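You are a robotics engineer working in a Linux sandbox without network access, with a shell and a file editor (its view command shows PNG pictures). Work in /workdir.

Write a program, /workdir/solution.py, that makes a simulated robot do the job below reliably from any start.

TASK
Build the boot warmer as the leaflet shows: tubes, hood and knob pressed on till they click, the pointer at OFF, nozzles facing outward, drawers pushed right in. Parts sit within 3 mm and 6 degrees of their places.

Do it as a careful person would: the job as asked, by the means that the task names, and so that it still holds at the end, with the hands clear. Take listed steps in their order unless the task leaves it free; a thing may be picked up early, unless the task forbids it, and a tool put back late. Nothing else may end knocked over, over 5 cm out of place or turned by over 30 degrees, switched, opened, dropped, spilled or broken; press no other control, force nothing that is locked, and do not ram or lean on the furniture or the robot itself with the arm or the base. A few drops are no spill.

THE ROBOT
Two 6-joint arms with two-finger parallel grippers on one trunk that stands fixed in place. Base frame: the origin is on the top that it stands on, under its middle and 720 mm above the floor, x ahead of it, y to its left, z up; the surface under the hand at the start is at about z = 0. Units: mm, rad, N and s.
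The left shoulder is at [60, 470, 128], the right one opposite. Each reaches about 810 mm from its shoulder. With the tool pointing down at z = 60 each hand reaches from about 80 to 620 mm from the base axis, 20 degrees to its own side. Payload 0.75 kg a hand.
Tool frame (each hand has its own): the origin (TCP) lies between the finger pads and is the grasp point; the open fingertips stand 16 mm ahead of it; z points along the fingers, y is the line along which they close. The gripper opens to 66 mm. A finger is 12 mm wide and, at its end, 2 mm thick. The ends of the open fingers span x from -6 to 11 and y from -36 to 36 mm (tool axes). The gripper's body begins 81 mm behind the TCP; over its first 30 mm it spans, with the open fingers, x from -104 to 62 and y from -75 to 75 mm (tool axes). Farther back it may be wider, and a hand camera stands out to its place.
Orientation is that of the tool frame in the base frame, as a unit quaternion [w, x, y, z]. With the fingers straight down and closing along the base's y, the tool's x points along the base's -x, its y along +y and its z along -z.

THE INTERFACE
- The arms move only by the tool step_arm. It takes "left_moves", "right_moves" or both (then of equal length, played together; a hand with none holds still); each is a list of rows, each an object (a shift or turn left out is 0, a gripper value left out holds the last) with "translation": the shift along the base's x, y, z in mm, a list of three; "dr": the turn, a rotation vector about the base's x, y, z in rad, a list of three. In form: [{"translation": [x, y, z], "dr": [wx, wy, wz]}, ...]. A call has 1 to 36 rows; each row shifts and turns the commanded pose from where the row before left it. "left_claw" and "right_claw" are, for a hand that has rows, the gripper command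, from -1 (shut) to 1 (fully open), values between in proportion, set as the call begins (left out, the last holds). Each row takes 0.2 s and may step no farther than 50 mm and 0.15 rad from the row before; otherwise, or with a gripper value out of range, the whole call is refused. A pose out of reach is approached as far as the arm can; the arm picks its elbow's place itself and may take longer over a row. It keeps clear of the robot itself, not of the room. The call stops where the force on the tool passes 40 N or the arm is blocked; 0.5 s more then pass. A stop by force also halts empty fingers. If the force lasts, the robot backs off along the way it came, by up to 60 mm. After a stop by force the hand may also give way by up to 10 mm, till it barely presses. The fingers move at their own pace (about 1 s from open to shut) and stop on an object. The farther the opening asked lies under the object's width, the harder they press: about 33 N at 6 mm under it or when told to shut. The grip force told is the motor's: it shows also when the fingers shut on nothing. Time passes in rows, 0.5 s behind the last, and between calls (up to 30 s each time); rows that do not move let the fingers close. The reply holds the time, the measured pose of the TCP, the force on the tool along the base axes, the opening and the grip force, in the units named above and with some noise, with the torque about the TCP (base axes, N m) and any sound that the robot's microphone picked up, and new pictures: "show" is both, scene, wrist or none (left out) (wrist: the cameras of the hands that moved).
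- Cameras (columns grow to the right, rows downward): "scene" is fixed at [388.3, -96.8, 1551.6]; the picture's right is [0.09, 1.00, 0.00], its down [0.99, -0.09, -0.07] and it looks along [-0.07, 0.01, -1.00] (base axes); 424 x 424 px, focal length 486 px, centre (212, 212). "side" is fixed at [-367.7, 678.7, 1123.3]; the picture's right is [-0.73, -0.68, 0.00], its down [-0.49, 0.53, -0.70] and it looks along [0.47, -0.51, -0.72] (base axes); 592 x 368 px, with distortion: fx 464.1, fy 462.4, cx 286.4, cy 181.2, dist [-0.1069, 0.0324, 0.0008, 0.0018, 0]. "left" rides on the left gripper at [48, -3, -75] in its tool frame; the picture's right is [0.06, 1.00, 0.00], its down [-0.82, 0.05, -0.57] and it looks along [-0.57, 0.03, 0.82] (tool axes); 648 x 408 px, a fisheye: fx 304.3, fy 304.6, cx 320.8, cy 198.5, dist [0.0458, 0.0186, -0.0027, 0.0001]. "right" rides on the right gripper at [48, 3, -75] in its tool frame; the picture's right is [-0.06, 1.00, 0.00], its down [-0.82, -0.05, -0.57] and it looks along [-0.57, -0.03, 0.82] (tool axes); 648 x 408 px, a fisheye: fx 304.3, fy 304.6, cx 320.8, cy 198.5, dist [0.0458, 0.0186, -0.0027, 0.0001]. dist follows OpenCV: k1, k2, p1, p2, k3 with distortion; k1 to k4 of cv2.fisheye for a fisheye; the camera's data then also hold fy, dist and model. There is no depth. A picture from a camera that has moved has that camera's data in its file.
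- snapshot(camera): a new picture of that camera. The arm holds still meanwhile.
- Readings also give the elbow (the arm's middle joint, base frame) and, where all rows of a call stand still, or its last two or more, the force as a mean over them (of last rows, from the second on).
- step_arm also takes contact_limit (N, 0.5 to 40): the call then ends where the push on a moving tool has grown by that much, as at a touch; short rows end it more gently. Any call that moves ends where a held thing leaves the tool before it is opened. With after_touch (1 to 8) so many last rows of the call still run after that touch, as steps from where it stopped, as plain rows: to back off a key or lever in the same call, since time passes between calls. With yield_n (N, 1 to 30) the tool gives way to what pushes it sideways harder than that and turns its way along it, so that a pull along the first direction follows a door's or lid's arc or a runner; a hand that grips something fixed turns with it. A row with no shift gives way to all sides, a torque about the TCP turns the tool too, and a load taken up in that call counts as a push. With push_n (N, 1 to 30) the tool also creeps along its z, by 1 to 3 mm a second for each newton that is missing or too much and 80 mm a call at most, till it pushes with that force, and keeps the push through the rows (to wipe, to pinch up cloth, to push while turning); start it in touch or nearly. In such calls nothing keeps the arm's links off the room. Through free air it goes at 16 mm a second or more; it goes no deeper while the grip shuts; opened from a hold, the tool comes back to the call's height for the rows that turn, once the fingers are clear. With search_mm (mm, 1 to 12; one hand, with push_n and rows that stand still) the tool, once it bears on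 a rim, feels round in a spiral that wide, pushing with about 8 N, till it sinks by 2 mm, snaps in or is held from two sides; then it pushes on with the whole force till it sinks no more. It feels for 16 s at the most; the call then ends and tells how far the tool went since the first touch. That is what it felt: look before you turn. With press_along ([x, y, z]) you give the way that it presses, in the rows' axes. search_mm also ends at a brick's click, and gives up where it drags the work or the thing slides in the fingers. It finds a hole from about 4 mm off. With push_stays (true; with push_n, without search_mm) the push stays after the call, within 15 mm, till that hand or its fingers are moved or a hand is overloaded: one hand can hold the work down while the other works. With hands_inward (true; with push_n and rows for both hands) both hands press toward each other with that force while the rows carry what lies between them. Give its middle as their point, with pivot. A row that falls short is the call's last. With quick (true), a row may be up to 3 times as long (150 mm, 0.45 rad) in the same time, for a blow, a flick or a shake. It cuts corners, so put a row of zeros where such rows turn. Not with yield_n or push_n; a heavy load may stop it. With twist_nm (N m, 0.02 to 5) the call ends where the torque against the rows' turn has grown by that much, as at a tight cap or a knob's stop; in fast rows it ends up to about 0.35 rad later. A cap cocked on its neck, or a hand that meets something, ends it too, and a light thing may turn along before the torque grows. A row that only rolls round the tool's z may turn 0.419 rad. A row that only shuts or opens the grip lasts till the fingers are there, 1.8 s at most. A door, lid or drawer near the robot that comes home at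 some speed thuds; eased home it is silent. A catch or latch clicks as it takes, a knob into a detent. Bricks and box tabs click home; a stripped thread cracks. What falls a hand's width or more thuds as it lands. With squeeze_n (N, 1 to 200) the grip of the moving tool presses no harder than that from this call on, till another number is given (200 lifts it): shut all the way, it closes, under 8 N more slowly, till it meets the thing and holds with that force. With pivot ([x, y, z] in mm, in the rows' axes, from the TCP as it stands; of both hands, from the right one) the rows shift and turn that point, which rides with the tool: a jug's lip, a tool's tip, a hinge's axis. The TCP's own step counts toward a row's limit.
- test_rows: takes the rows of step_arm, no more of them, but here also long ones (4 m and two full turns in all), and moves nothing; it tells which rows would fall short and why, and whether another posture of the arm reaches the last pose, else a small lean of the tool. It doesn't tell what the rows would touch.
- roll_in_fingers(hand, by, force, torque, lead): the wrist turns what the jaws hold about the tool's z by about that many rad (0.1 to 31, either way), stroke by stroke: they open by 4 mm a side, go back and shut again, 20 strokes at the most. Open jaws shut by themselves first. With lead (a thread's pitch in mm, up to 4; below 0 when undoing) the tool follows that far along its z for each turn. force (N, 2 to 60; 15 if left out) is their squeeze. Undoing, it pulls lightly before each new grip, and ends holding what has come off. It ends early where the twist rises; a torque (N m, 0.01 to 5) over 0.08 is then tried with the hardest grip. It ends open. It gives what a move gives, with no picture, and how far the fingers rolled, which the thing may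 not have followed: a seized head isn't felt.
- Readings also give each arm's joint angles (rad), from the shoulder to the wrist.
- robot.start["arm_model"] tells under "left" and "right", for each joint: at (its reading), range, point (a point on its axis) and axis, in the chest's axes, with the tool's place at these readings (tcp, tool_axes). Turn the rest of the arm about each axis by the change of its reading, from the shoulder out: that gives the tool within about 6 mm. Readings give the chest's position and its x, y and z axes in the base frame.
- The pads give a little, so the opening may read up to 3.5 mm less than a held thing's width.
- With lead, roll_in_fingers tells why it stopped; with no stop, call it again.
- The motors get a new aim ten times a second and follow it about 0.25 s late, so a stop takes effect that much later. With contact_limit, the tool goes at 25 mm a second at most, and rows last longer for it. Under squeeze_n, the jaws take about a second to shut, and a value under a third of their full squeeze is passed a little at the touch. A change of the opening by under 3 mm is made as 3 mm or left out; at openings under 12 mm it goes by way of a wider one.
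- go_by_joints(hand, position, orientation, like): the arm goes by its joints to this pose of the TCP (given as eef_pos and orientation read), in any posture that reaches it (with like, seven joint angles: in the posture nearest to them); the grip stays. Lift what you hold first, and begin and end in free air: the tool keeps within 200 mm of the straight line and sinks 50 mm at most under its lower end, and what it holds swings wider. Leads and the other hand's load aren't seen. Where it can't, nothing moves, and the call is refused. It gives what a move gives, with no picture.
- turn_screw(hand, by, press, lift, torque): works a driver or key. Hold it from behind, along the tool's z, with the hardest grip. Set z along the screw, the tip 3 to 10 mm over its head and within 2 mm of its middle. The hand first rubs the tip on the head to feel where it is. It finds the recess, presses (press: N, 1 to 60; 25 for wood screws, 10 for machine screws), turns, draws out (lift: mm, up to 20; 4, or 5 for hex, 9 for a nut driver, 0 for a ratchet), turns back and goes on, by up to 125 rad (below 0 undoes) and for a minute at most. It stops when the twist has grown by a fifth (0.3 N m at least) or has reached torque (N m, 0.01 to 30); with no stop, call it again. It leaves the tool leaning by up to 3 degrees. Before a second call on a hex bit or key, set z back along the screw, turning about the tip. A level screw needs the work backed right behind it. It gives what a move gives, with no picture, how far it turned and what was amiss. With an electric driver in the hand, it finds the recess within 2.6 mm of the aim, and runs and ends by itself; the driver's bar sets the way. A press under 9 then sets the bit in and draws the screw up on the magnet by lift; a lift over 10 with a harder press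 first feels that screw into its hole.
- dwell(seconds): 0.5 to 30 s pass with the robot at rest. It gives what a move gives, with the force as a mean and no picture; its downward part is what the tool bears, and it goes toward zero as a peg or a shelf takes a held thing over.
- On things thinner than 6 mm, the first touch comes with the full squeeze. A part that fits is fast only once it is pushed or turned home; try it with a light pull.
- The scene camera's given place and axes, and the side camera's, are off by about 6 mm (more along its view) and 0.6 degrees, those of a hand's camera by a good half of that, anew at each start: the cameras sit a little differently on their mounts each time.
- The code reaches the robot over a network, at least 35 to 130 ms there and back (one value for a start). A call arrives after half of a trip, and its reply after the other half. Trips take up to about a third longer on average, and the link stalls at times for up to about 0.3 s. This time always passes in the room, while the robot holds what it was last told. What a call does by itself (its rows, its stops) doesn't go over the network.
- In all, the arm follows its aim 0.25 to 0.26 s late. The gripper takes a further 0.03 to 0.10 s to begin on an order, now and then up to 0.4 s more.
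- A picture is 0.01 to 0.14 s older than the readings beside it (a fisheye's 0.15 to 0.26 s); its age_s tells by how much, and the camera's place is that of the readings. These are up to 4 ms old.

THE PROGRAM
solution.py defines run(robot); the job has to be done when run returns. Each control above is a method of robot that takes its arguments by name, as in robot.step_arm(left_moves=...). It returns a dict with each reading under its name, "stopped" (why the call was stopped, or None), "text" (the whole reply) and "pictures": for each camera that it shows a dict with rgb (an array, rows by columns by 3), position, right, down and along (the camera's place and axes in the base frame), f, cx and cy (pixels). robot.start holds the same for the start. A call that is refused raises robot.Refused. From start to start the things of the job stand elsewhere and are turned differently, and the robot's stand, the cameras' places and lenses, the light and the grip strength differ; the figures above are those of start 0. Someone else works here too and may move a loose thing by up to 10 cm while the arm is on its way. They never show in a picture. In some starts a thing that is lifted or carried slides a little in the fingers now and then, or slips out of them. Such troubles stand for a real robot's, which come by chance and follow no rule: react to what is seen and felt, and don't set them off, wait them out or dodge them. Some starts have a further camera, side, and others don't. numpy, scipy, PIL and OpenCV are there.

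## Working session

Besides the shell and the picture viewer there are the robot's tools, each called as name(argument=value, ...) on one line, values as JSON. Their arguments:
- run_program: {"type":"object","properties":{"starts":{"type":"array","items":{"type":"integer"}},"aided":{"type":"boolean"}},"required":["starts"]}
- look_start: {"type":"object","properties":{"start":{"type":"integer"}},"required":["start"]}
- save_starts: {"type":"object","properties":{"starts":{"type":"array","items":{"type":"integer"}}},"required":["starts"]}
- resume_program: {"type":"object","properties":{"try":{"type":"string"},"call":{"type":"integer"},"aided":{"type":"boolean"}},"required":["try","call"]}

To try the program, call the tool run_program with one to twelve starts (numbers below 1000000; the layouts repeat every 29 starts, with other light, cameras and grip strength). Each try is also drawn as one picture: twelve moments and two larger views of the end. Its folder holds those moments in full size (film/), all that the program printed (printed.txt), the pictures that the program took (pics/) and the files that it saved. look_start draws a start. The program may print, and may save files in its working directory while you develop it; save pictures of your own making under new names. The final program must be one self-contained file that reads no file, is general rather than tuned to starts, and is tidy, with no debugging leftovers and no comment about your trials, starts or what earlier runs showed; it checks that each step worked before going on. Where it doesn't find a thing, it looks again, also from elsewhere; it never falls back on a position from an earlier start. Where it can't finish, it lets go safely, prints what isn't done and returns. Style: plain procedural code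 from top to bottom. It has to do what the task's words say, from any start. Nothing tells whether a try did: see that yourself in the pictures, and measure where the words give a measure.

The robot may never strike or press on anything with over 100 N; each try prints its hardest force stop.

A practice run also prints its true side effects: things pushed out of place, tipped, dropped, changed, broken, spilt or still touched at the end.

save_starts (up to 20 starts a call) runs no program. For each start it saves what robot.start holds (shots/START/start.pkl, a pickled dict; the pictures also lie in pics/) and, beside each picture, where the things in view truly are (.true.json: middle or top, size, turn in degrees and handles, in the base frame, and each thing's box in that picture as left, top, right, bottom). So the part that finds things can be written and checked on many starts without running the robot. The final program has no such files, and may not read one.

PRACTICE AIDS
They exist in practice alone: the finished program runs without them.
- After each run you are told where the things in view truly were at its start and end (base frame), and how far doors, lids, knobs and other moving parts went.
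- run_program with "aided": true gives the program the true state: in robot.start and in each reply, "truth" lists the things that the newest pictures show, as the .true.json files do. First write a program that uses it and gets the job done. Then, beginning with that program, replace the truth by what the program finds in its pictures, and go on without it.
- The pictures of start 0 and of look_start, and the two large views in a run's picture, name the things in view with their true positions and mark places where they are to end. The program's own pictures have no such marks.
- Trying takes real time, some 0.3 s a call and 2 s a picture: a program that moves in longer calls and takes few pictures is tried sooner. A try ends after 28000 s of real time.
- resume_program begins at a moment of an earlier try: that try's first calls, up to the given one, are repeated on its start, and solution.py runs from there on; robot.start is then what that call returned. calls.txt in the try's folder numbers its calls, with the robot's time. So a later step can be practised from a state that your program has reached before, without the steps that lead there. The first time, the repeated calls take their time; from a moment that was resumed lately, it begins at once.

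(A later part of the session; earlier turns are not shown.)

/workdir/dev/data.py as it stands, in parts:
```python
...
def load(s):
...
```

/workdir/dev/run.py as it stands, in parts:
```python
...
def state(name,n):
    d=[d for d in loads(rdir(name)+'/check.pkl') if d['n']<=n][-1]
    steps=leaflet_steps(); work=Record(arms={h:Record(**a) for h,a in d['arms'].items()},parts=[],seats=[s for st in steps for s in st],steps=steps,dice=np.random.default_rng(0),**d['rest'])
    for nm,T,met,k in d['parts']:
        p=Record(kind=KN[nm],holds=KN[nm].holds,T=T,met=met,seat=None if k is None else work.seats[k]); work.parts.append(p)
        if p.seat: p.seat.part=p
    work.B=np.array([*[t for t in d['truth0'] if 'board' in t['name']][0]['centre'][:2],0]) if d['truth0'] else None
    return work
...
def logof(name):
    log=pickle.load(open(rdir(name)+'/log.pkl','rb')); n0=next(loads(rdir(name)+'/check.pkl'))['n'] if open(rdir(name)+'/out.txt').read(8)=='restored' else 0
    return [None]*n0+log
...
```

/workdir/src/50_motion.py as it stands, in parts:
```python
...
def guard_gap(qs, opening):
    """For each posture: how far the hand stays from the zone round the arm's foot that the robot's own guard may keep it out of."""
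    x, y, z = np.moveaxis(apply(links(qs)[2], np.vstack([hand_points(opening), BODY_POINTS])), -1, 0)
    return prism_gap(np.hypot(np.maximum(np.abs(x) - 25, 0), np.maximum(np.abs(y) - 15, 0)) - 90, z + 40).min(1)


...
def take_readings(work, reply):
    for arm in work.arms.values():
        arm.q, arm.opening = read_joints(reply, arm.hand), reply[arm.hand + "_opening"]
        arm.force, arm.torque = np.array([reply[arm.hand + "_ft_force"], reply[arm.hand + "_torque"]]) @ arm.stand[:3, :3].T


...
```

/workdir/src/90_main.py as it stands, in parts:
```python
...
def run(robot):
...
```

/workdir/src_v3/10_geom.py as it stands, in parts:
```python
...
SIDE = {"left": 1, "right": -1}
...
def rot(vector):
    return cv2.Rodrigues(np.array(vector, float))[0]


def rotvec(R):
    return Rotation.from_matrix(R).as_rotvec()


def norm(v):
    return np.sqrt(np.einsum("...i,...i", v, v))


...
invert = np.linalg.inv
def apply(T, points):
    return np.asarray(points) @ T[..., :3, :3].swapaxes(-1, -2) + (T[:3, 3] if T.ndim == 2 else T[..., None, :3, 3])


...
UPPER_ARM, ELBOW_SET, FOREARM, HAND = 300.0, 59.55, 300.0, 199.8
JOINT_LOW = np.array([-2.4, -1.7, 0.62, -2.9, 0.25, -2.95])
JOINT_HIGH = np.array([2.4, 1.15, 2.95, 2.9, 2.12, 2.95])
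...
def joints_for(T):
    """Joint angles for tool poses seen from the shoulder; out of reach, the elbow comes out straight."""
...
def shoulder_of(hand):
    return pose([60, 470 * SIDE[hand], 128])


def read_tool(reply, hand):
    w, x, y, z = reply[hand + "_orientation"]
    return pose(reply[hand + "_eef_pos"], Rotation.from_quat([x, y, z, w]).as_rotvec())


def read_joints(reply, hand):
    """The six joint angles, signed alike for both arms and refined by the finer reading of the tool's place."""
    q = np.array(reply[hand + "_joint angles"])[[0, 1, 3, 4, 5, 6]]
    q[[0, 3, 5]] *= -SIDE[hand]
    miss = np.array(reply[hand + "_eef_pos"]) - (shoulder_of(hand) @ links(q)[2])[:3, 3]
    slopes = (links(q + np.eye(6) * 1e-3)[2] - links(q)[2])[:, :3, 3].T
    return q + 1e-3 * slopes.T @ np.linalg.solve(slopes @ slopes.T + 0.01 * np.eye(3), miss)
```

```bash
cd /workdir && export OMP_NUM_THREADS=1 OPENBLAS_NUM_THREADS=1 && cat > tmp/j1.py <<'E'
exec(open('/workdir/dev/run.py').read())
name,a,b=sys.argv[1],int(sys.argv[2]),int(sys.argv[3]); log=logof(name); w=state(name,a)
print(JOINT_LOW,JOINT_HIGH)
for n in range(a,b+1):
    nm,k,r=log[n-1]; hs=[h for h in SIDE if h+'_moves' in k]
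    if not hs: continue
    h=hs[0]; arm=w.arms[h]; take_readings(w,r)
    print(n,h[0],'%.1f'%r['time'],len(k[h+'_moves']),arm.q,r[h+'_eef_pos'],r[h+'_elbow'],r[h+'_ft_force'],r[h+'_torque'],'guard %.0f'%guard_gap(arm.q[None],arm.opening)[0])
    if len(sys.argv)>4 and n==int(sys.argv[4]): print(r['text']); print(np.array([[*m.get('translation',[0,0,0]),*m.get('dr',[0,0,0])] for m in k[h+'_moves']]))
E
python3 tmp/j1.py 024_start68 642 652 643; cat src/10_geom.py | sed -n 60,138p
```

```text
[-2.4 -1.7  0.6 -2.9  0.2 -3. ] [2.4 1.1 3.  2.9 2.1 3. ]
642 l 1266.7 4 [-0.4  0.4  1.6 -0.5  0.8  1. ] [512.6, 215.4, 83.7] [217.0, 407.1, 383.2] [0.2, 0.2, -3.8] [0.0, -0.05, 0.06] guard 303
643 l 1278.2 36 [-0.5  1.   0.3 -1.7  2.  -1.8] [396.0, 83.1, 332.2] [307.9, 335.0, 245.0] [-4.8, 3.1, -1.2] [0.04, -0.06, -0.04] guard 407
time: 1278.2
left_eef_pos: [396.0, 83.1, 332.2]
left_orientation: [-0.657, -0.172, 0.689, -0.252]
left_ft_force: [-4.8, 3.1, -1.2]
left_torque: [0.04, -0.06, -0.04]
left_opening: 31.7
left_grasp_force: 33.0
left_joint angles: [0.499, 0.983, 0.0, 0.288, 1.707, 2.012, 1.778]
left_elbow: [307.9, 335.0, 245.0]
left hand out of reach, approached as far as the arm can: row 33 (row 33: the arm is stretched; short by 11.0 mm and 0.017 rad)
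right_eef_pos: [390.2, -369.5, 390.2]
right_orientation: [0.146, 0.274, 0.946, 0.096]
right_ft_force: [1.0, 0.6, 0.2]
right_torque: [0.03, -0.01, -0.02]
right_opening: 54.5
right_grasp_force: 0.1
right_joint angles: [0.293, -0.152, 0.0, 1.222, 0.003, 1.721, 0.859]
right_elbow: [73.1, -466.0, 434.0]
left joints allow a turn about the tool's z of: [4.887, -1.222]
chest position: [-0.0, 0.1, 128.0]
chest axes: [[1.0, 0.0, 0.0], [0.0, 1.0, 0.0], [0.0, 0.0, 1.0]]
[[ -4.5 -10.8  18.4  -0.1   0.1   0.1]
 [ -6.5  -8.8  15.8  -0.1   0.1   0.1]
 [ -7.1  -8.8  16.6  -0.1   0.1   0.1]
 [ -7.9  -8.6  17.4  -0.1   0.1   0.1]
 [ -8.7  -8.5  18.4  -0.1   0.1   0.1]
 [ -9.6  -8.1  19.3  -0.1   0.1   0. ]
 [-10.6  -7.6  20.2  -0.1   0.1   0. ]
 [-11.6  -7.   21.   -0.    0.1   0. ]
 [-12.7  -6.3  21.9  -0.    0.1   0. ]
 [-14.   -5.3  22.8  -0.    0.1   0. ]
 [-15.3  -4.2  23.6  -0.    0.1   0. ]
 [-16.6  -2.9  24.2  -0.    0.1   0. ]
 [-18.   -1.3  24.7  -0.    0.1  -0. ]
 [-19.5   0.4  25.   -0.    0.1  -0. ]
 [-20.9   2.4  25.1  -0.    0.1  -0. ]
 [-22.1   4.6  24.7  -0.    0.1  -0. ]
 [-22.9   6.8  23.7   0.    0.1  -0. ]
 [-23.5   9.   22.4   0.    0.1  -0. ]
 [-23.9  11.2  20.9   0.    0.1  -0.1]
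 [-24.2  13.3  19.2   0.    0.1  -0.1]
 [-24.3  15.4  17.3   0.    0.1  -0.1]
 [-24.3  17.5  15.2   0.1   0.1  -0.1]
 [ 33.8 -18.3 -15.9   0.    0.1  -0. ]
 [ 25.4 -13.7 -13.5   0.    0.    0. ]
 [ 24.4 -13.2 -15.7   0.    0.   -0. ]
 [ 23.3 -12.6 -17.7   0.    0.    0. ]
 [ 22.1 -12.  -19.6   0.    0.    0. ]
 [ 20.7 -11.2 -21.4   0.    0.    0. ]
 [ 19.3 -10.5 -23.1   0.    0.   -0. ]
 [ 17.8  -9.6 -24.6   0.    0.   -0. ]
 [ 16.2  -8.8 -26.    0.    0.   -0. ]
 [ 14.5  -7.9 -27.2   0.    0.    0. ]
 [ 12.8  -6.9 -28.3   0.    0.   -0. ]
 [ 11.   -6.  -29.3   0.    0.   -0. ]
 [  0.    0.    0.    0.    0.    0. ]
 [  0.    0.    0.    0.    0.    0. ]]
644 l 1283.7 1 [-0.5  1.   0.4 -1.7  2.  -1.8] [405.9, 77.8, 302.2] [310.1, 334.0, 240.0] [6.4, -5.1, 0.4] [-0.02, 0.02, 0.06] guard 401
645 l 1284.5 1 [-0.5  1.   0.4 -1.7  2.  -1.8] [406.3, 77.3, 303.1] [310.1, 334.0, 240.0] [-19.4, 10.2, -4.8] [-0.01, -0.04, -0.11] guard 402
646 l 1285.5 1 [-0.5  1.   0.4 -1.7  2.  -1.8] [390.9, 73.9, 309.3] [304.8, 328.0, 244.0] [-7.7, 4.4, -0.9] [0.08, -0.11, -0.02] guard 401
647 l 1286.3 1 [-0.5  1.   0.4 -1.7  2.  -1.8] [389.6, 70.6, 300.9] [305.0, 326.0, 241.0] [7.3, -5.2, 0.7] [-0.04, 0.04, 0.07] guard 398
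648 l 1287.1 1 [-0.5  1.   0.4 -1.7  2.  -1.8] [389.3, 71.6, 307.2] [305.0, 326.1, 242.1] [-11.5, 6.6, -3.3] [0.01, -0.01, -0.12] guard 401
649 l 1288.4 1 [-0.5  1.   0.4 -1.7  2.  -1.8] [391.0, 64.1, 282.3] [307.0, 321.0, 228.9] [7.1, -5.2, -0.9] [-0.06, 0.09, 0.1] guard 396
650 l 1292.0 13 [-0.5  0.1  1.9 -1.7  1.  -1.1] [402.6, 97.6, 291.1] [140.0, 426.9, 420.1] [3.2, -2.6, -0.6] [-0.09, 0.01, -0.09] guard 297
651 l 1293.8 4 [-0.5  0.1  1.9 -1.8  1.  -0.9] [396.6, 100.0, 271.4] [142.9, 424.9, 419.1] [0.1, 0.1, 0.4] [0.1, -0.02, 0.06] guard 283
652 l 1295.2 1 [-0.5  0.1  1.9 -1.8  1.  -0.9] [395.8, 100.0, 270.2] [142.9, 424.9, 419.1] [2.6, -0.5, 1.6] [0.08, -0.02, 0.06] guard 282
    return T


invert = np.linalg.inv


def apply(T, points):
    return np.asarray(points) @ T[..., :3, :3].swapaxes(-1, -2) + (T[:3, 3] if T.ndim == 2 else T[..., None, :3, 3])


def twist(six):
    return pose(six[3:], six[:3])


def untwist(T):
    return np.r_[rotvec(T[:3, :3]), T[:3, 3]]


def angle(a, b):
    return np.arccos(np.clip(unit(a) @ unit(b), -1, 1))


def grid(*axes):
    return np.stack(np.meshgrid(*axes, indexing="ij"), -1).reshape(-1, len(axes))


# ---------------------------------------------------------------- the arms

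UPPER_ARM, ELBOW_SET, FOREARM, HAND = 300.0, 59.55, 300.0, 199.8
JOINT_LOW = np.array([-2.4, -1.7, 0.62, -2.9, 0.25, -2.95])
JOINT_HIGH = np.array([2.4, 1.15, 2.95, 2.9, 2.12, 2.95])
JOINT_SLACK = np.array([2.2, 10.5, 5.5, 3, 2.5, 2.5]) / 1000
JOINT_STIFFNESS = np.array([100, 320, 240, 63, 110, 30])


def about(axis, angles):
    """Poses turned by these angles about the x, y or z axis (0, 1 or 2)."""
    T = np.tile(np.eye(4), np.shape(angles) + (1, 1))
    i, j = (axis + 1) % 3, (axis + 2) % 3
    T[..., i, i] = T[..., j, j] = np.cos(angles)
    T[..., j, i], T[..., i, j] = np.sin(angles), -np.sin(angles)
    return T


def links(q):
    """Poses of the elbow, the wrist and the tool for the joint angles q, seen from the shoulder."""
    elbow = about(2, q[..., 0]) @ about(1, q[..., 1]) @ pose([ELBOW_SET, 0, UPPER_ARM]) @ about(1, q[..., 2])
    wrist = elbow @ pose(FOREARM * Z) @ about(2, q[..., 3]) @ about(1, q[..., 4])
    return elbow, wrist, wrist @ about(2, q[..., 5]) @ pose(HAND * Z)


def joints_for(T):
    """Joint angles for tool poses seen from the shoulder; out of reach, the elbow comes out straight."""
    x, y, z = np.moveaxis(T[..., :3, 3] - HAND * T[..., :3, 2], -1, 0)
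    upper, bend = np.hypot(ELBOW_SET, UPPER_ARM), np.arctan2(ELBOW_SET, UPPER_ARM)
    fold = np.arccos(np.clip((x * x + y * y + z * z - upper ** 2 - FOREARM ** 2) / (2 * upper * FOREARM), -1, 1))
    waist, elbow = np.arctan2(y, x), fold + bend
    shoulder = np.arctan2(np.hypot(x, y), z) - np.arctan2(FOREARM * np.sin(fold), upper + FOREARM * np.cos(fold)) - bend
    M = about(1, -shoulder - elbow) @ about(2, -waist) @ T
    return np.stack([waist, shoulder, elbow, np.arctan2(M[..., 1, 2], M[..., 0, 2]),
                     np.arccos(np.clip(M[..., 2, 2], -1, 1)), np.arctan2(M[..., 2, 1], -M[..., 2, 0])], -1)


def shoulder_of(hand):
    return pose([60, 470 * SIDE[hand], 128])


def read_tool(reply, hand):
    w, x, y, z = reply[hand + "_orientation"]
    return pose(reply[hand + "_eef_pos"], Rotation.from_quat([x, y, z, w]).as_rotvec())


def read_joints(reply, hand):
    """The six joint angles, signed alike for both arms and refined by the finer reading of the tool's place."""
    q = np.array(reply[hand + "_joint angles"])[[0, 1, 3, 4, 5, 6]]
    q[[0, 3, 5]] *= -SIDE[hand]
    miss = np.array(reply[hand + "_eef_pos"]) - (shoulder_of(hand) @ links(q)[2])[:3, 3]
    slopes = (links(q + np.eye(6) * 1e-3)[2] - links(q)[2])[:, :3, 3].T
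    return q + 1e-3 * slopes.T @ np.linalg.solve(slopes @ slopes.T + 0.01 * np.eye(3), miss)
```

```bash
cd /workdir && export OMP_NUM_THREADS=1 OPENBLAS_NUM_THREADS=1 && cat > tmp/r1.py <<'E'
exec(open('/workdir/dev/run.py').read())
import re,collections
E=[]
for d in sorted(glob.glob('runs/%s*'%sys.argv[1])):
    if not os.path.exists(d+'/log.pkl'): continue
    log=pickle.load(open(d+'/log.pkl','rb')); low=[]
    for n,(nm,k,r) in enumerate(log):
        hs=[h for h in SIDE if h+'_moves' in k]
        if not hs: continue
        h=hs[0]; q=read_joints(r,h)
        if q[2]<0.75: low.append((n+1,round(q[2],2)))
        for l in r['text'].split('\n'):
            if l.startswith(('left hand','right hand','left arm','right arm')) or 'reach' in l: print(d[5:],n+1,q.round(2),l[:150])
    if low: print(d[5:],'low',len(low),min(low,key=lambda x:x[1]),low[0][0],low[-1][0])
E
python3 tmp/r1.py '02[0134]' | cut -c1-230
```

```text
020_start35 low 1 (231, np.float64(0.67)) 231 231
020_start36 low 1 (668, np.float64(0.65)) 668 668
021_start46 237 [-0.8 -0.2  2.6  0.5  1.1  0.8] left hand out of reach, approached as far as the arm can: row 1 (row 1: the arm would meet the robot's body; short by 8.0 mm and 0.0 rad)
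021_start46 238 [-0.8 -0.2  2.6  0.5  1.1  0.8] left hand out of reach, approached as far as the arm can: row 1 (row 1: the arm would meet the robot's body; short by 7.0 mm and 0.0 rad)
021_start46 239 [-0.8 -0.2  2.6  0.5  1.1  0.8] left hand out of reach, approached as far as the arm can: row 1 (row 1: the arm would meet the robot's body; short by 7.0 mm and 0.0 rad)
021_start46 240 [-0.8 -0.2  2.6  0.5  1.1  0.8] left hand out of reach, approached as far as the arm can: row 1 (row 1: the arm would meet the robot's body; short by 7.0 mm and 0.0 rad)
021_start46 257 [-0.9 -0.3  2.6  0.5  1.2 -2.3] left hand out of reach, approached as far as the arm can: row 1 (row 1: the arm would meet the robot's body; short by 11.0 mm and 0.0 rad)
021_start46 259 [-0.8 -0.2  2.6  0.5  1.1 -2.3] left hand out of reach, approached as far as the arm can: row 1 (row 1: the arm would meet the robot's body; short by 8.0 mm and 0.0 rad)
021_start46 260 [-0.8 -0.2  2.6  0.5  1.1 -2.3] left hand out of reach, approached as far as the arm can: row 1 (row 1: the arm would meet the robot's body; short by 9.0 mm and 0.0 rad)
021_start46 261 [-0.8 -0.2  2.6  0.5  1.1 -2.3] left hand out of reach, approached as far as the arm can: row 1 (row 1: the arm would meet the robot's body; short by 9.0 mm and 0.0 rad)
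021_start46 262 [-0.8 -0.2  2.6  0.5  1.1 -2.3] left hand out of reach, approached as far as the arm can: row 1 (row 1: the arm would meet the robot's body; short by 8.0 mm and 0.0 rad)
021_start46 282 [ 0.  -0.4  2.6 -0.3  1.   2.2] left hand out of reach, approached as far as the arm can: row 1 (row 1: the arm would meet the robot's body; short by 12.0 mm and 0.017 rad)
021_start46 283 [ 0.  -0.3  2.6 -0.3  1.   2.2] left hand out of reach, approached as far as the arm can: row 1 (row 1: the arm would meet the robot's body; short by 10.0 mm and 0.017 rad)
021_start46 284 [ 0.  -0.3  2.6 -0.3  1.   2.2] left hand out of reach, approached as far as the arm can: row 1 (row 1: the arm would meet the robot's body; short by 10.0 mm and 0.017 rad)
021_start46 285 [ 0.  -0.3  2.6 -0.3  1.   2.2] left hand out of reach, approached as far as the arm can: row 1 (row 1: the arm would meet the robot's body; short by 9.0 mm and 0.017 rad)
021_start46 301 [-0.9 -0.3  2.6  0.5  1.2  0.8] left hand out of reach, approached as far as the arm can: row 1 (row 1: the arm would meet the robot's body; short by 16.0 mm and 0.0 rad)
021_start46 302 [-0.9 -0.2  2.6  0.5  1.2  0.8] left hand out of reach, approached as far as the arm can: row 1 (row 1: the arm would meet the robot's body; short by 13.0 mm and 0.0 rad)
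021_start46 304 [-0.8 -0.2  2.6  0.5  1.1  0.8] left hand out of reach, approached as far as the arm can: row 1 (row 1: the arm would meet the robot's body; short by 8.0 mm and 0.0 rad)
021_start46 305 [-0.8 -0.2  2.6  0.5  1.1  0.8] left hand out of reach, approached as far as the arm can: row 1 (row 1: the arm would meet the robot's body; short by 7.0 mm and 0.0 rad)
021_start46 306 [-0.8 -0.2  2.6  0.5  1.1  0.8] left hand out of reach, approached as far as the arm can: row 1 (row 1: the arm would meet the robot's body; short by 7.0 mm and 0.0 rad)
021_start46 307 [-0.8 -0.2  2.6  0.5  1.1  0.8] left hand out of reach, approached as far as the arm can: row 1 (row 1: the arm would meet the robot's body; short by 6.0 mm and 0.017 rad)
021_start46 324 [-0.9 -0.3  2.6  0.5  1.1 -2.3] left hand out of reach, approached as far as the arm can: row 2 (row 2: the arm would meet the robot's body; short by 7.0 mm and 0.0 rad)
021_start46 326 [-0.8 -0.2  2.6  0.5  1.1 -2.3] left hand out of reach, approached as far as the arm can: row 1 (row 1: the arm would meet the robot's body; short by 3.0 mm and 0.0 rad)
021_start47 low 2 (549, np.float64(0.59)) 549 550
021_start49 low 1 (275, np.float64(0.74)) 275 275
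023_start51 low 1 (595, np.float64(0.73)) 595 595
023_start54 low 1 (466, np.float64(0.71)) 466 466
023_start55 low 2 (283, np.float64(0.63)) 283 651
023_start56 low 2 (354, np.float64(0.59)) 335 354
024_start59 low 2 (568, np.float64(0.52)) 567 568
024_start60 low 1 (693, np.float64(0.66)) 693 693
024_start61 low 1 (638, np.float64(0.73)) 638 638
024_start63 low 1 (660, np.float64(0.59)) 660 660
024_start64 low 6 (627, np.float64(0.4)) 627 635
024_start68 253 [-1.3 -0.   2.5  0.4  1.2  0.2] left hand out of reach, approached as far as the arm can: row 1 (row 1: the arm would meet the robot's body; short by 7.0 mm and 0.0 rad)
024_start68 254 [-1.3 -0.   2.5  0.4  1.2  0.2] left hand out of reach, approached as far as the arm can: row 1 (row 1: the arm would meet the robot's body; short by 6.0 mm and 0.0 rad)
024_start68 255 [-1.3 -0.   2.5  0.4  1.2  0.2] left hand out of reach, approached as far as the arm can: row 1 (row 1: the arm would meet the robot's body; short by 5.0 mm and 0.0 rad)
024_start68 256 [-1.3 -0.   2.5  0.4  1.2  0.2] left hand out of reach, approached as far as the arm can: row 1 (row 1: the arm would meet the robot's body; short by 5.0 mm and 0.0 rad)
024_start68 643 [-0.5  1.   0.3 -1.7  2.  -1.8] left hand out of reach, approached as far as the arm can: row 33 (row 33: the arm is stretched; short by 11.0 mm and 0.017 rad)
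024_start68 low 7 (643, np.float64(0.29)) 643 649
024_start69 low 8 (289, np.float64(0.61)) 289 296
```

```bash
cd /workdir && export OMP_NUM_THREADS=1 OPENBLAS_NUM_THREADS=1 && sed -i 's/^print(JOINT_LOW.*/np.set_printoptions(precision=2)/' tmp/j1.py && python3 tmp/j1.py 024_start64 625 640 | cut -c1-170; grep "^== " runs/024_start64/out.txt | tail -5 | cut -c1-140; python3 tmp/j1.py 024_start59 565 570 | cut -c1-170;  grep "^== #5[3-9]" runs/024_start59/out.txt | cut -c1-140; python3 tmp/j1.py 024_start69 287 298 | cut -c1-170; grep "^== #2[6-9]" runs/024_start69/out.txt | cut -c1-140
```

```text
625 l 1214.1 2 [-0.35  0.54  1.4  -0.    1.22 -1.38] [512.5, 304.1, 48.0] [252.0, 400.1, 355.1] [1.5, -0.5, -3.1] [-0.05, -0.12, -0.02] guard 287
626 l 1215.6 4 [-0.35  0.51  1.36 -0.    1.28 -1.4 ] [513.1, 303.7, 73.3] [244.9, 401.9, 361.9] [0.7, 0.1, -2.3] [-0.05, -0.08, 0.01] guard 292
627 l 1228.2 34 [-0.95  0.67  0.4   0.06  1.56  1.11] [415.9, -3.7, 296.2] [195.1, 280.9, 327.0] [0.4, -0.7, 0.8] [0.09, 0.05, 0.02] guard 438
628 l 1233.6 24 [-1.4   1.    0.56  0.12  1.48  2.28] [187.2, -122.1, 46.8] [109.1, 190.0, 240.2] [-1.1, 7.7, -0.4] [-0.09, -0.05, -0.02] guard 409
629 l 1235.2 4 [-1.4   0.95  0.74  0.1   1.31  2.27] [183.3, -121.4, 18.4] [107.9, 195.0, 253.0] [0.9, -7.6, -0.5] [0.07, -0.08, -0.03] guard 402
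630 l 1236.3 1 [-1.4   0.95  0.75  0.1   1.3   2.26] [181.2, -124.0, 20.0] [106.9, 194.9, 253.8] [0.7, -10.7, -1.5] [0.08, 0.01, 0.01] guard 403
631 l 1237.1 1 [-1.4   0.93  0.77  0.1   1.28  2.26] [181.5, -124.6, 26.1] [107.1, 197.9, 260.0] [1.5, -9.6, -0.6] [0.05, 0.03, -0.04] guard 402
632 l 1238.0 1 [-1.4   0.93  0.77  0.1   1.29  2.26] [180.4, -122.7, 26.0] [105.9, 198.1, 260.0] [0.2, -2.2, -1.7] [-0.1, 0.04, 0.01] guard 401
633 l 1238.8 1 [-1.4   0.93  0.75  0.1   1.3   2.26] [180.3, -124.8, 30.6] [105.9, 198.1, 260.0] [-1.3, 4.6, -0.8] [-0.06, -0.01, -0.03] guard 403
634 l 1239.7 1 [-1.4   0.93  0.75  0.1   1.3   2.26] [180.0, -125.3, 32.8] [105.9, 198.1, 260.0] [-1.2, 3.2, 0.1] [0.13, -0.03, 0.03] guard 404
635 l 1240.5 1 [-1.4   0.94  0.75  0.1   1.3   2.27] [180.9, -124.2, 26.5] [107.0, 197.1, 257.9] [-0.9, 7.0, -0.5] [-0.12, -0.03, 0.02] guard 403
636 l 1241.3 1 [-1.4   0.94  0.76  0.1   1.29  2.26] [181.4, -124.4, 23.7] [107.0, 197.1, 257.9] [0.6, -2.8, 0.8] [0.11, 0.08, 0.01] guard 402
637 l 1242.4 2 [-1.4   0.94  0.77  0.1   1.27  2.26] [181.9, -124.7, 18.7] [106.9, 196.0, 256.0] [0.6, -0.2, 0.9] [0.11, 0.0, 0.01] guard 402
638 l 1243.5 2 [-1.4   0.94  0.77  0.1   1.26  2.26] [182.1, -126.3, 17.7] [106.9, 196.0, 256.0] [0.0, -1.8, 9.5] [0.05, 0.18, -0.01] guard 403
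639 l 1244.4 1 [-1.4   0.94  0.77  0.11  1.26  2.25] [182.6, -126.7, 18.6] [106.9, 196.0, 256.0] [0.8, -2.2, 0.5] [0.08, 0.02, 0.06] guard 403
640 l 1246.3 5 [-1.4   0.94  0.77  0.11  1.26  2.25] [182.7, -126.7, 18.7] [106.9, 196.0, 256.0] [0.5, -0.5, 0.4] [-0.01, 0.06, 0.02] guard 403
== #541 t=1047 nozzle left cost 7.8 grip 474 from [158.4 160.2  20.8] to holder [-41.9 -95.9 159. ]
== #579 t=1137 nozzle right cost 1.2 grip 2 from [-39.8 -79.2 181. ] to seat [-42.4 -95.1 159. ]
== #612 t=1192 nozzle left cost 11.3 grip 481 from [154.5 291.9  21. ] to flat [-161.2 -159.6   23.9]
== #643 t=1250 nozzle right cost 3.6 grip 469 from [-187.3 -161.8   20.9] to seat [ 44.5 -95.3 219. ]
== #680 inspect
565 l 1008.1 2 [-0.63  0.54  1.5   0.58  1.36 -1.78] [475.5, 297.9, 53.6] [226.2, 348.1, 353.9] [-0.3, -0.3, -2.7] [-0.12, -0.01, -0.03] guard 259
566 l 1009.5 4 [-0.64  0.5   1.47  0.58  1.41 -1.75] [476.4, 297.1, 80.7] [219.0, 353.0, 362.0] [0.5, 0.0, -3.4] [-0.03, -0.08, -0.06] guard 263
567 l 1020.0 34 [-1.19  0.67  0.65  0.89  1.55  1.29] [412.0, 10.4, 280.5] [147.1, 254.1, 327.1] [-2.7, 6.9, -3.0] [0.0, 0.08, 0.04] guard 423
568 l 1023.2 13 [-1.3   0.81  0.52  0.99  1.34  2.19] [382.9, -83.1, 270.8] [130.1, 220.9, 292.1] [-2.0, 7.2, -2.2] [-0.01, -0.03, 0.03] guard 433
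569 l 1025.0 4 [-1.31  0.71  0.78  1.03  1.22  2.06] [376.6, -82.1, 250.7] [123.1, 238.0, 316.8] [2.8, -8.5, 4.2] [0.04, 0.06, 0.09] guard 419
570 l 1026.6 1 [-1.31  0.69  0.82  1.03  1.21  2.03] [374.8, -79.6, 248.4] [122.1, 241.9, 322.2] [2.9, -9.2, 1.4] [0.06, 0.07, 0.08] guard 416
== #552 t=989 nozzle left cost 2.7 grip 162 from [108.4 277.   23.6] to seat [ 43.2 -95.  219. ]
== #585 t=1041 nozzle right cost 8.9 grip 619 from [  -8.7 -494.4   21.5] to holder [ 43.3  95.2 219. ]
287 l 576.0 2 [-1.37  0.32  1.97  0.55  1.62 -2.56] [213.5, 239.4, 75.0] [89.9, 322.0, 393.9] [0.8, -0.5, -2.6] [-0.08, -0.01, -0.03] guard 132
288 l 577.5 4 [-1.38  0.27  1.95  0.55  1.68 -2.53] [211.6, 238.5, 99.9] [86.0, 336.0, 402.0] [0.5, -0.6, -3.1] [-0.1, 0.04, 0.0] guard 133
289 l 585.9 26 [-1.27  0.94  0.61  0.85  1.38 -1.3 ] [382.5, -76.3, 135.4] [142.1, 205.9, 258.0] [-2.4, 8.0, -1.9] [0.09, 0.06, 0.09] guard 417
290 l 587.4 3 [-1.27  0.91  0.72  0.89  1.32 -1.36] [384.1, -74.0, 124.6] [140.1, 208.9, 266.8] [1.7, -3.2, -0.9] [-0.09, -0.01, -0.07] guard 412
291 l 591.0 1 [-1.27  0.89  0.75  0.89  1.32 -1.37] [382.9, -70.8, 123.1] [138.9, 210.9, 269.1] [2.5, -10.7, -0.9] [0.04, -0.01, 0.04] guard 409
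292 l 591.9 1 [-1.27  0.89  0.75  0.89  1.32 -1.36] [383.9, -70.0, 125.8] [139.9, 212.0, 271.0] [0.2, -1.6, -2.2] [-0.01, -0.07, -0.03] guard 409
293 l 592.8 1 [-1.27  0.89  0.73  0.88  1.32 -1.36] [383.9, -72.4, 132.6] [139.9, 212.0, 271.0] [1.1, -1.5, -1.5] [0.0, 0.05, 0.03] guard 412
294 l 593.6 1 [-1.27  0.89  0.72  0.88  1.32 -1.36] [384.0, -72.1, 134.2] [139.9, 212.0, 271.0] [1.6, -7.4, -0.1] [0.04, 0.07, 0.03] guard 412
295 l 594.5 1 [-1.27  0.89  0.74  0.88  1.32 -1.36] [383.6, -71.0, 128.1] [140.0, 212.0, 271.9] [1.4, -7.8, 0.8] [0.08, 0.08, 0.08] guard 410
296 l 595.6 1 [-1.27  0.89  0.74  0.89  1.32 -1.36] [382.7, -71.6, 129.6] [139.0, 212.0, 271.8] [0.8, -2.9, -1.3] [0.05, 0.03, 0.02] guard 410
297 l 596.4 1 [-1.27  0.88  0.78  0.89  1.29 -1.39] [383.1, -70.9, 118.9] [140.1, 212.0, 271.8] [2.3, -6.3, -0.1] [0.02, -0.02, 0.08] guard 408
298 l 597.2 1 [-1.27  0.88  0.78  0.89  1.29 -1.39] [383.0, -70.9, 118.9] [140.1, 212.0, 271.8] [0.7, 1.6, -1.7] [-0.05, -0.01, 0.0] guard 408
== #277 t=555 cartridge left cost 2.8 grip 147 from [-132.2  318.1   31.4] to seat [40.9  0.1 59. ]
```

```bash
cd /workdir && export OMP_NUM_THREADS=1 OPENBLAS_NUM_THREADS=1 && cat > tmp/o1.py <<'E'
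exec(open('/workdir/dev/run.py').read())
name,h,a,b=sys.argv[1],sys.argv[2],int(sys.argv[3]),int(sys.argv[4]); log=logof(name); C=None
np.set_printoptions(precision=2)
for n in range(1,b+1):
    nm,k,r=log[n-1]
    if nm!='step_arm': continue
    if C is None and h+'_moves' not in k: C=read_tool(r,h)
    if h+'_moves' not in k or C is None: continue
    for m in k[h+'_moves']:
        C=C.copy(); C[:3,3]+=m.get('translation',0); C[:3,:3]=rot(np.array(m.get('dr',[0,0,0.])))@C[:3,:3]
    M=read_tool(r,h)
    if r['stopped'] or 'search_mm' in k: C=M.copy()
    if n>=a:
        S=invert(shoulder_of(h)); q=read_joints(r,h); qc=joints_for(S@C)
        print(n,len(k[h+'_moves']),'cmd-meas',(C-M)[:3,3].round(1),np.degrees(rotvec(C[:3,:3]@M[:3,:3].T)).round(1),'dq',((qc-q)*1000).round(),'elbow %.2f'%q[2],'reach %.0f %.0f'%(norm(apply(S@M,-HAND*Z)),norm(apply(S@C,-HAND*Z))),r['stopped'] and r['stopped'][:30])
E
python3 tmp/o1.py 024_start68 left 627 650; python3 tmp/o1.py 024_start64 left 622 632;  python3 tmp/o1.py 024_start59 left 564 572
```

```text
628 22 cmd-meas [  0.    3.5 -12.3] [ 1.1 -0.7 -0.6] dq [ -0.  13.  21.   9. -34.  20.] elbow 1.67 reach 448 444 None
629 1 cmd-meas [  0.    3.7 -12.1] [ 1.2 -0.8 -0.1] dq [ -1.  11.  24.   9. -41.  15.] elbow 1.69 reach 445 440 None
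630 3 cmd-meas [  0.1   3.9 -11.6] [ 1.  -0.4  0.2] dq [  0.  13.  18.   9. -33.   5.] elbow 1.69 reach 444 440 None
631 1 cmd-meas [ 5.6  2.9 -7.7] [ 0.9 -1.2  0.1] dq [  2.  17.  -1.  13. -32.   6.] elbow 1.69 reach 444 444 None
632 1 cmd-meas [7.5 4.1 3. ] [ 0.5 -2.3  0. ] dq [  6.  -5.   0.  12. -29.  13.] elbow 1.68 reach 446 446 None
633 1 cmd-meas [8.3 4.8 8.5] [ 0.3 -2.8  0.1] dq [  8. -16.   2.  10. -28.  15.] elbow 1.68 reach 446 446 None
634 1 cmd-meas [ 4.3  2.  -8.3] [ 1.4 -1.  -0.3] dq [ -2.  19.  -4.  22. -24.   2.] elbow 1.68 reach 446 447 None
635 1 cmd-meas [  2.1   2.3 -10.8] [ 1.4 -0.4 -0.3] dq [ -2.  22.  -2.  24. -19.  -3.] elbow 1.67 reach 448 448 None
636 1 cmd-meas [ -1.5   4.4 -13.7] [ 1.5  0.3 -0.4] dq [ -0.  20.   8.  23. -14.   0.] elbow 1.67 reach 448 446 None
637 1 cmd-meas [ 1.1  5.1 -3.7] [ 1.2 -1.1 -0.5] dq [  3.  -1.  13.  18. -21.  11.] elbow 1.67 reach 448 445 None
638 7 cmd-meas [ 0.1  1.9 -4. ] [ 1.1 -0.9 -0. ] dq [ -5.   0.  12.  22. -25.  -5.] elbow 1.67 reach 448 445 None
639 1 cmd-meas [ 2.7 -0.8  3.9] [ 0.7 -1.8 -0.3] dq [ -7.  -9.   2.  21. -22.  -5.] elbow 1.67 reach 449 449 None
640 2 cmd-meas [5.5 1.4 8. ] [ 0.3 -2.7 -0. ] dq [ -1. -16.   3.  16. -27.   5.] elbow 1.66 reach 451 450 None
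641 2 cmd-meas [7.4 4.5 7.8] [ 0.4 -2.7  0.1] dq [  6. -17.   4.  16. -31.   8.] elbow 1.65 reach 452 452 None
642 4 cmd-meas [5.5 4.  6.9] [ 0.6 -2.6  0.3] dq [  3. -18.   8.  18. -32.   4.] elbow 1.61 reach 460 458 None
643 36 cmd-meas [ 14.5  -2.2 -46.1] [-0.5  1.7 -0.5] dq [ 7. 67. 46. 18. 22. 98.] elbow 0.29 reach 605 604 None
644 1 cmd-meas [  5.1   2.3 -19.7] [-3.3 -3.2 -0.8] dq [  5.  66. -73.   6.  23.  75.] elbow 0.38 reach 603 605 None
645 1 cmd-meas [  8.6   2.9 -21.9] [-4.  -4.1 -0.1] dq [ 11.  74. -87.  13.  17.  92.] elbow 0.39 reach 603 605 None
646 1 cmd-meas [  9.1   0.6 -28.2] [-3.5 -2.5 -0.5] dq [  7.  77. -58.   9.  19.  92.] elbow 0.38 reach 603 605 None
647 1 cmd-meas [  4.5   2.1 -18.9] [-3.3 -2.9 -1. ] dq [  4.  61. -66.   7.  24.  76.] elbow 0.39 reach 603 605 None
648 1 cmd-meas [  9.9   2.  -26.2] [-3.5 -3.  -0. ] dq [ 11.  68. -54.  18.  17.  99.] elbow 0.38 reach 603 605 None
649 1 cmd-meas [0. 0. 0.] [0. 0. 0.] dq [ 0. -5. 11.  2. -1.  5.] elbow 0.40 reach 602 602 stopped in row 1 (left hand): 
650 13 cmd-meas [ 1.9 -0.  -9.1] [-2.6  0.6  0.5] dq [  1.  24.  33. -86.  25.  75.] elbow 1.85 reach 410 402 None
622 7 cmd-meas [-10.6  -7.4  17.2] [-0.3 -3.5  1. ] dq [-29. -84.  84.  19. -60. -55.] elbow 1.44 reach 492 477 None
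623 1 cmd-meas [-8.7 -9.1 23.6] [-0.8 -4.1  1. ] dq [-30. -92.  75.  14. -54. -53.] elbow 1.43 reach 494 481 None
624 2 cmd-meas [-8.3 -9.1 27.9] [-1.1 -4.7  0.8] dq [ -30. -103.   77.   15.  -57.  -51.] elbow 1.42 reach 496 483 None
625 2 cmd-meas [-8.8 -8.8 26.4] [-1.1 -4.8  1. ] dq [ -30. -102.   79.   16.  -61.  -54.] elbow 1.40 reach 500 485 None
626 4 cmd-meas [-9.3 -8.9 25.5] [-0.8 -4.6  0.8] dq [-31. -97.  73.  17. -57. -51.] elbow 1.36 reach 505 493 None
627 34 cmd-meas [-15.1  -8.4  15.1] [-1.2  1.5 -0.4] dq [ -22.   81. -209.  -21.  128.  -26.] elbow 0.40 reach 603 610 None
628 24 cmd-meas [-17.2 -11.4  13.8] [ 1.  -0.1  1. ] dq [ -33.  162. -364.    8.  225.  -23.] elbow 0.56 reach 596 611 None
629 4 cmd-meas [-18.6 -14.1  26.1] [-0.4 -0.1  1.1] dq [ -36.   67. -217.    4.  147.  -39.] elbow 0.74 reach 583 598 None
630 1 cmd-meas [-17.9 -14.3  32.8] [-1.  -0.2  1.1] dq [ -36.   52. -209.    8.  144.  -42.] elbow 0.75 reach 583 597 None
631 1 cmd-meas [-16.9 -13.7  33.4] [-0.6 -0.4  1.2] dq [ -35.   61. -227.   10.  163.  -40.] elbow 0.77 reach 581 597 None
632 1 cmd-meas [-15.7 -13.8  25.7] [ 0.2 -0.2  1. ] dq [ -33.   84. -248.    8.  173.  -32.] elbow 0.77 reach 581 598 None
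564 2 cmd-meas [ 3.3  1.4 10. ] [-1.6 -1.1  0.8] dq [ 11. -25.  -1. -10.  -6.   0.] elbow 1.51 reach 480 480 None
565 2 cmd-meas [ 3.   1.8 10.1] [-1.6 -1.2  0.5] dq [ 10. -28.   5.  -7. -11.  -1.] elbow 1.50 reach 482 481 None
566 4 cmd-meas [1.8 1.9 9.3] [-1.5 -1.   0.7] dq [ 10. -26.   2. -11.  -7.  -3.] elbow 1.47 reach 487 487 None
567 34 cmd-meas [-2.3  3.7  1.7] [-1.  -2.5 -0.5] dq [ -8. -67. 133.  35. -66. -75.] elbow 0.65 reach 590 580 None
568 13 cmd-meas [-3.5  3.6  1.1] [-2.  -1.1 -1.5] dq [  -3.  -98.  193.   33.  -91. -104.] elbow 0.52 reach 598 586 None
569 4 cmd-meas [-5.2  6.5 10.8] [-2.7 -1.3 -1.3] dq [ -4. -84. 132.  37. -66. -80.] elbow 0.78 reach 581 568 None
570 1 cmd-meas [-4.1  7.  17.4] [-3.1 -1.8 -1.4] dq [ -3. -84. 115.  42. -62. -74.] elbow 0.82 reach 577 565 None
571 1 cmd-meas [-3.1  7.9 21. ] [-3.4 -1.8 -1.2] dq [ -1. -88. 111.  43. -62. -74.] elbow 0.81 reach 577 566 None
572 1 cmd-meas [-1.5  8.7 21. ] [-3.6 -1.9 -0.7] dq [  1. -85. 107.  44. -60. -79.] elbow 0.82 reach 577 566 None
```

```bash
cd /workdir && export OMP_NUM_THREADS=1 OPENBLAS_NUM_THREADS=1 && grep -B8 -A8 "TROUBLE #280" runs/024_start62/out.txt | cut -c1-150; echo; grep -B4 -A3 "TROUBLE #377" runs/024_start68/out.txt | cut -c1-150; python3 tmp/c1.py 024_start68 365 378; echo; grep "placed nozzle\|MEND" runs/024_start61/out.txt runs/024_start62/out.txt | cut -c9-190
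```

```text
   #264 None ['heard: snap']
      press 24 [ 0.   0.5 -0.3] [ 1.  -2.8 19.5] [-0.3 -0.3 -0.1]
      eased [-0.1  0.3 -0.3] [-0.6  0.4 -1.4] [1. 0. 1.]
== #271 t=589 knob right cost 1.0 grip 335 from [ -10.9 -317.4   17.8] to seat [-43.2  -2.4  79.5]
   seen 0.67 [-1.  -1.5 11.3  1.9 -0.9  1.3] err[-0.   0.7  1.1] yaw -147/22 tilt 2/0
   seen 0.37 [ 0.2 -0.3 -8.  -0.1  0.1  0.5] err[-65.1 -57.2   1.6] yaw -155/25 tilt 2/0
   at [-0.1 -0.1 -0.4  0.8  0.2 -0.8] [-0.3 -0.1  1.1]
   shut 0.0 29.5 [1.5 0.5 0.4]
!! TROUBLE #280 the grip is wrong
   support 0.64 795 [-0.1  0.1 -0.2  0.6  2.3 -0.9] 2
   support 0.59 6165 [ 0.  -0.  -0.1  2.8 -1.5 -0.9] 2
   again nozzle 0.61 1095 [ 3.8 -0.8 -0.7]
   again knob 0.00 588 [ 1.4 -2.3  6.7]
   again short tube 0.69 2091 [ 2.1 -1.8 -0.1]
   spot knob 0.66 [  56.4 -260.6   17.3]
== #292 t=645 knob right cost 0.5 grip 207 from [  56.4 -260.6   17.3] to seat [-43.1  -1.7  79.5]
   seen 0.54 [ 0.1 -1.  -0.4 -0.  -0.5  0.5] err[ 0.4 -0.1 -0.2] yaw -156/25 tilt 1/0

      eased [1.8 0.  0.8] [1.1 3.7 0.5] [-1.  1. -1.]
== #364 t=724 long tube left cost 4.6 grip 122 from [ 11.6 335.7  25.7] to seat [ 43.3 -95.3  79. ]
   seen 0.62 [-0.8  0.5 -0.3  0.6 -1.   0.8] err[ 0.2 -0.3  0.5] yaw -144/-151 tilt 91/91
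   seen 0.60 [-0.1  0.2  0.1 -0.1  0.2  0.1] err[ 0.1 -0.   0.5] yaw -143/-151 tilt 91/91
!! TROUBLE #377 the fingers do not get round it
   support 0.57 2664 [ 0.   0.  -0.  -0.6  0.2 -0.1] 2
   support 0.61 6207 [ 0.1 -0.   0.1  0.4  0.2 -0.4] 2
   again nozzle 0.58 1080 [0.8 0.7 0.5]
365 r 28 [  80.  -441.2  170. ] | [  50.5 -344.6  395.2] [ 0.3  0.2 -0.9] F [2.4 0.8 3.2] o 52.9 sup 344.9/417 room 192 part 100.0 
366 l 34 [ -19.1 -129.5 -254. ] | [ 35.9 268.6 150.5] [-0.1  0.3 -0.9] F [ 0.5 -0.4  2.1] o 52.9 sup 105.3/130 room 165 part 100.0 
367 l 11 [-11.   17.5 -67.3] | [ 26.7 287.   84.8] [-0.1  0.4 -0.9] F [ 1.  -0.3  2. ] o 52.9 sup 43.9/80 room 125 part 16.9 no
368 l 1 [ 1.3  5.9 -7.1] | [ 27.8 294.7  70.3] [-0.1  0.4 -0.9] F [ 3.7 -2.6 -0.9] o 52.9 sup 30.0/78 room 116 part 7.8 no
369 l 3 [-0.5  6.3 -6.1] | [ 26.4 300.1  63.2] [-0.1  0.4 -0.9] F [ 3.7 -3.8 -1. ] o 52.9 sup 24.9/72 room 115 part 5.6 no
370 l 2 [ -3.5   9.3 -22.9] | [ 23.3 309.4  47. ] [-0.1  0.4 -0.9] F [ 0.9 -1.8  0.7] o 52.9 sup 18.3/57 room 108 part 2.1 no
371 l 1 [ 0.2 -3.5  1. ] | [ 22.5 309.7  46.7] [-0.1  0.4 -0.9] F [-2.   1.6 -0.5] o 52.9 sup 18.7/57 room 108 part 2.1 no
372 l 1 [ 1.3 -2.5  1.1] | [ 22.5 308.   47.8] [-0.1  0.4 -0.9] F [-2.7  2.7  0.1] o 52.9 sup 18.7/58 room 109 part 2.5 no
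373 l 1 [ -1.3   7.9 -13.1] | [ 24.2 308.4  42.9] [-0.1  0.4 -0.9] F [ 0.4 -2.3  7.6] o 52.9 sup 14.6/53 room 106 part 1.5 no
374 l 1 [-2.4  3.4 -6.1] | [ 24.1 308.1  41.3] [-0.1  0.4 -0.9] F [-1.6 -3.1 17. ] o 52.7 sup 13.1/52 room 106 part 1.4 no
375 l 1 [ 1.9 -1.7  5.1] | [ 23.6 308.2  41.2] [-0.1  0.4 -0.9] F [-2.3 -2.  12.5] o 52.7 sup 13.1/52 room 106 part 1.2 no
376 l 1 [ 2.1 -3.8  5.9] | [ 23.9 308.2  41.5] [-0.1  0.4 -0.9] F [-1.2 -1.1  7.3] o 52.9 sup 13.3/53 room 107 part 1.1 no
377 l 1 [ 1.1 -2.   3.3] | [ 24.  308.1  41.8] [-0.1  0.4 -0.9] F [ 0.2 -1.2  3.1] o 52.9 sup 13.6/53 room 107 part 1.3 no
378 l 1 [0. 0. 0.] | [ 24.1 308.1  42.1] [-0.1  0.4 -0.9] F [ 1.3 -1.3  1. ] o 52.9 sup 13.9/53 room 107 part 1.5 no

_start61/out.txt:   placed nozzle 0.72 [ 0.9 -0.1  1.9  0.2 -0.2  0.5] err[-0.4  0.3  0.6] yaw 92/91 tilt 1/0
_start61/out.txt:   placed nozzle 0.83 [ 0.6  1.   0.5 -0.3  0.4  0.8] err[0.1 0.4 0.8] yaw -89/-90 tilt 1/0
_start61/out.txt:   placed nozzle 0.57 [ 0.9 -0.9 -0.2  0.7  0.9  1.3] err[-0.2  0.5  0.6] yaw 90/91 tilt 1/0
_start61/out.txt:   placed nozzle 0.75 [-0.2  0.  -0.8 -0.5 -0.   0.4] err[-0.5  0.2  0.5] yaw -91/-91 tilt 0/0
_start61/out.txt:   placed nozzle 0.61 [-1.3  0.2 -0.4  0.1  0.1  2.3] err[-0.7  0.7  1.1] yaw 90/91 tilt 1/0
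_start61/out.txt:   placed nozzle 0.72 [ 0.5  0.3  0.9 -0.3 -0.2  1.6] err[-0.1 -0.1  0.5] yaw 91/91 tilt 1/0
_start61/out.txt:   placed nozzle 0.67 [-1.2  0.4 -2.5 -0.7  0.3  0.8] err[ 0.6  0.4 -0.2] yaw -93/-91 tilt 1/0
_start61/out.txt:   placed nozzle 0.70 [0.7 0.8 5.8 0.8 0.2 1. ] err[ 0.1 -0.  -0.1] yaw -84/-85 tilt 1/0
_start61/out.txt:   crooked nozzle 0.7652120415571816 False MEND
_start61/out.txt:   placed nozzle 0.61 [ 1.5  0.8 -2.8  0.9  0.3  0.7] err[-0.4 -0.4 -0.1] yaw 87/86 tilt 2/0
_start61/out.txt:   crooked nozzle 0.9725574308358451 False MEND
_start61/out.txt:   placed nozzle 0.69 [-1.7  0.3 -0.8 -0.5 -0.   1.2] err[ 0.   0.6 -0.2] yaw -91/-91 tilt 1/0
_start62/out.txt:   placed nozzle 0.72 [ 1.  -0.1 -3.8  0.7 -0.3  1.1] err[-0.   0.2  1.2] yaw -94/-95 tilt 1/0
_start62/out.txt:   placed nozzle 0.61 [-1.   0.9 -4.9  0.  -0.6  0.5] err[-0.4  0.4  0. ] yaw -95/-95 tilt 1/0
_start62/out.txt:   crooked nozzle 0.81135870903166 False MEND
_start62/out.txt:   placed nozzle 0.81 [ 0.6  1.3  0.1 -1.1 -0.3  0.9] err[ 0.4 -0.2  0.6] yaw -90/-90 tilt 1/0
_start62/out.txt:   placed nozzle 0.64 [-0.4 -0.4 -1.  -0.4 -0.3 -0.1] err[-0.2  0.9 -0.2] yaw -91/-90 tilt 1/0
_start62/out.txt:   placed nozzle 0.75 [ 0.5  0.3  0.9 -0.4 -0.7  0.8] err[ 0.2 -0.1  0.9] yaw 91/90 tilt 1/0
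_start62/out.txt:   placed nozzle 0.63 [ 0.4  0.7 -0.1 -1.3  2.1  0.9] err[ 0.9  0.9 -0.7] yaw 89/89 tilt 1/0
_start62/out.txt:   placed nozzle 0.69 [-0.1  0.1 -1.3  0.6 -0.4  0.7] err[0.2 0.3 0.2] yaw 89/89 tilt 0/0
_start62/out.txt:   placed nozzle 0.61 [-2.3  0.3 -2.  -0.5 -1.6  1.3] err[ 0.9 -0.   0.6] yaw 88/90 tilt 3/0
_start62/out.txt:   placed nozzle 0.66 [-1.5  0.4 -0.9  0.7 -0.5  1.1] err[-0.1 -0.5  0.3] yaw -91/-90 tilt 2/0
_start62/out.txt:   placed nozzle 0.63 [ 0.3  0.7  0.1 -0.2  0.2  1.1] err[ 0.2 -0.3  0.2] yaw -90/-90 tilt 1/0
```

```bash
cd /workdir && cat > tmp/s9.py <<'E'
import re,glob,numpy as np,collections
np.set_printoptions(precision=2,suppress=True)
D=collections.defaultdict(list)
for f in sorted(glob.glob('runs/02[34]*/out.txt')):
    for l in open(f):
        m=re.match(r'\s+placed (\w+) ([\d.]+) \[([^\]]*)\] err\[([^\]]*)\] yaw (\S+)/(\S+)',l)
        if m and float(m[2])>.4:
            dy=(float(m[5])-float(m[6])+45)%90-45
            D[m[1]].append([*map(float,m[3].split()),*map(float,m[4].split()),dy,float(m[2])])
for k,v in D.items():
    v=np.array(v); print(k,len(v),'\n med',np.median(v,0),'\n sd ',v.std(0),'\n max',v.max(0),'\n min',v.min(0))
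E
python3 tmp/s9.py
```

```text
drawer 90 
 med [ 0.    0.1   0.    0.5   0.3  -0.15 -0.1   0.15  0.9   0.    0.67] 
 sd  [1.13 1.96 0.35 0.93 0.86 1.58 0.47 0.8  1.63 0.29 0.09] 
 max [5.3  7.7  0.7  3.3  2.1  7.1  1.5  2.2  8.1  1.   0.83] 
 min [-3.3  -1.9  -1.2  -2.6  -1.9  -2.3  -1.8  -2.3  -1.4  -1.    0.41]
cartridge 47 
 med [ 0.2   0.1   0.3  -0.2  -0.4   0.1  -0.2   0.1   0.1   0.    0.92] 
 sd  [ 25.96   0.49 152.57   0.58   0.8    6.59   0.84   0.61   0.56   0.35
   0.07] 
 max [  1.2    1.3  180.     1.7    0.6   45.7    4.3    1.2    1.6    1.
   0.97] 
 min [-179.7    -1.2  -180.     -1.3    -4.9    -1.4    -1.3    -1.3    -1.2
   -1.      0.62]
knob 48 
 med [ 0.2   0.15 -0.45  0.1   0.1   0.5   0.1   0.    1.05 -0.5   0.79] 
 sd  [0.66 0.52 2.33 0.26 0.27 0.57 0.46 0.47 0.68 1.59 0.07] 
 max [1.3  1.3  3.9  0.9  0.9  1.8  1.1  0.9  2.7  5.   0.93] 
 min [-2.3  -1.1  -9.6  -0.4  -0.9  -0.6  -1.3  -1.1  -0.4  -6.    0.65]
nozzle 197 
 med [0.1 0.4 0.1 0.  0.  0.8 0.  0.2 0.3 0.  0.7] 
 sd  [0.89 1.25 1.46 0.68 0.65 0.98 0.53 0.57 0.76 0.81 0.09] 
 max [ 3.3 11.2  5.8  2.8  2.1  6.8  1.8  3.2  3.8  2.   0.9] 
 min [-2.3  -1.4  -4.9  -2.7  -2.7  -0.9  -1.8  -2.2  -1.5  -3.    0.42]
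```

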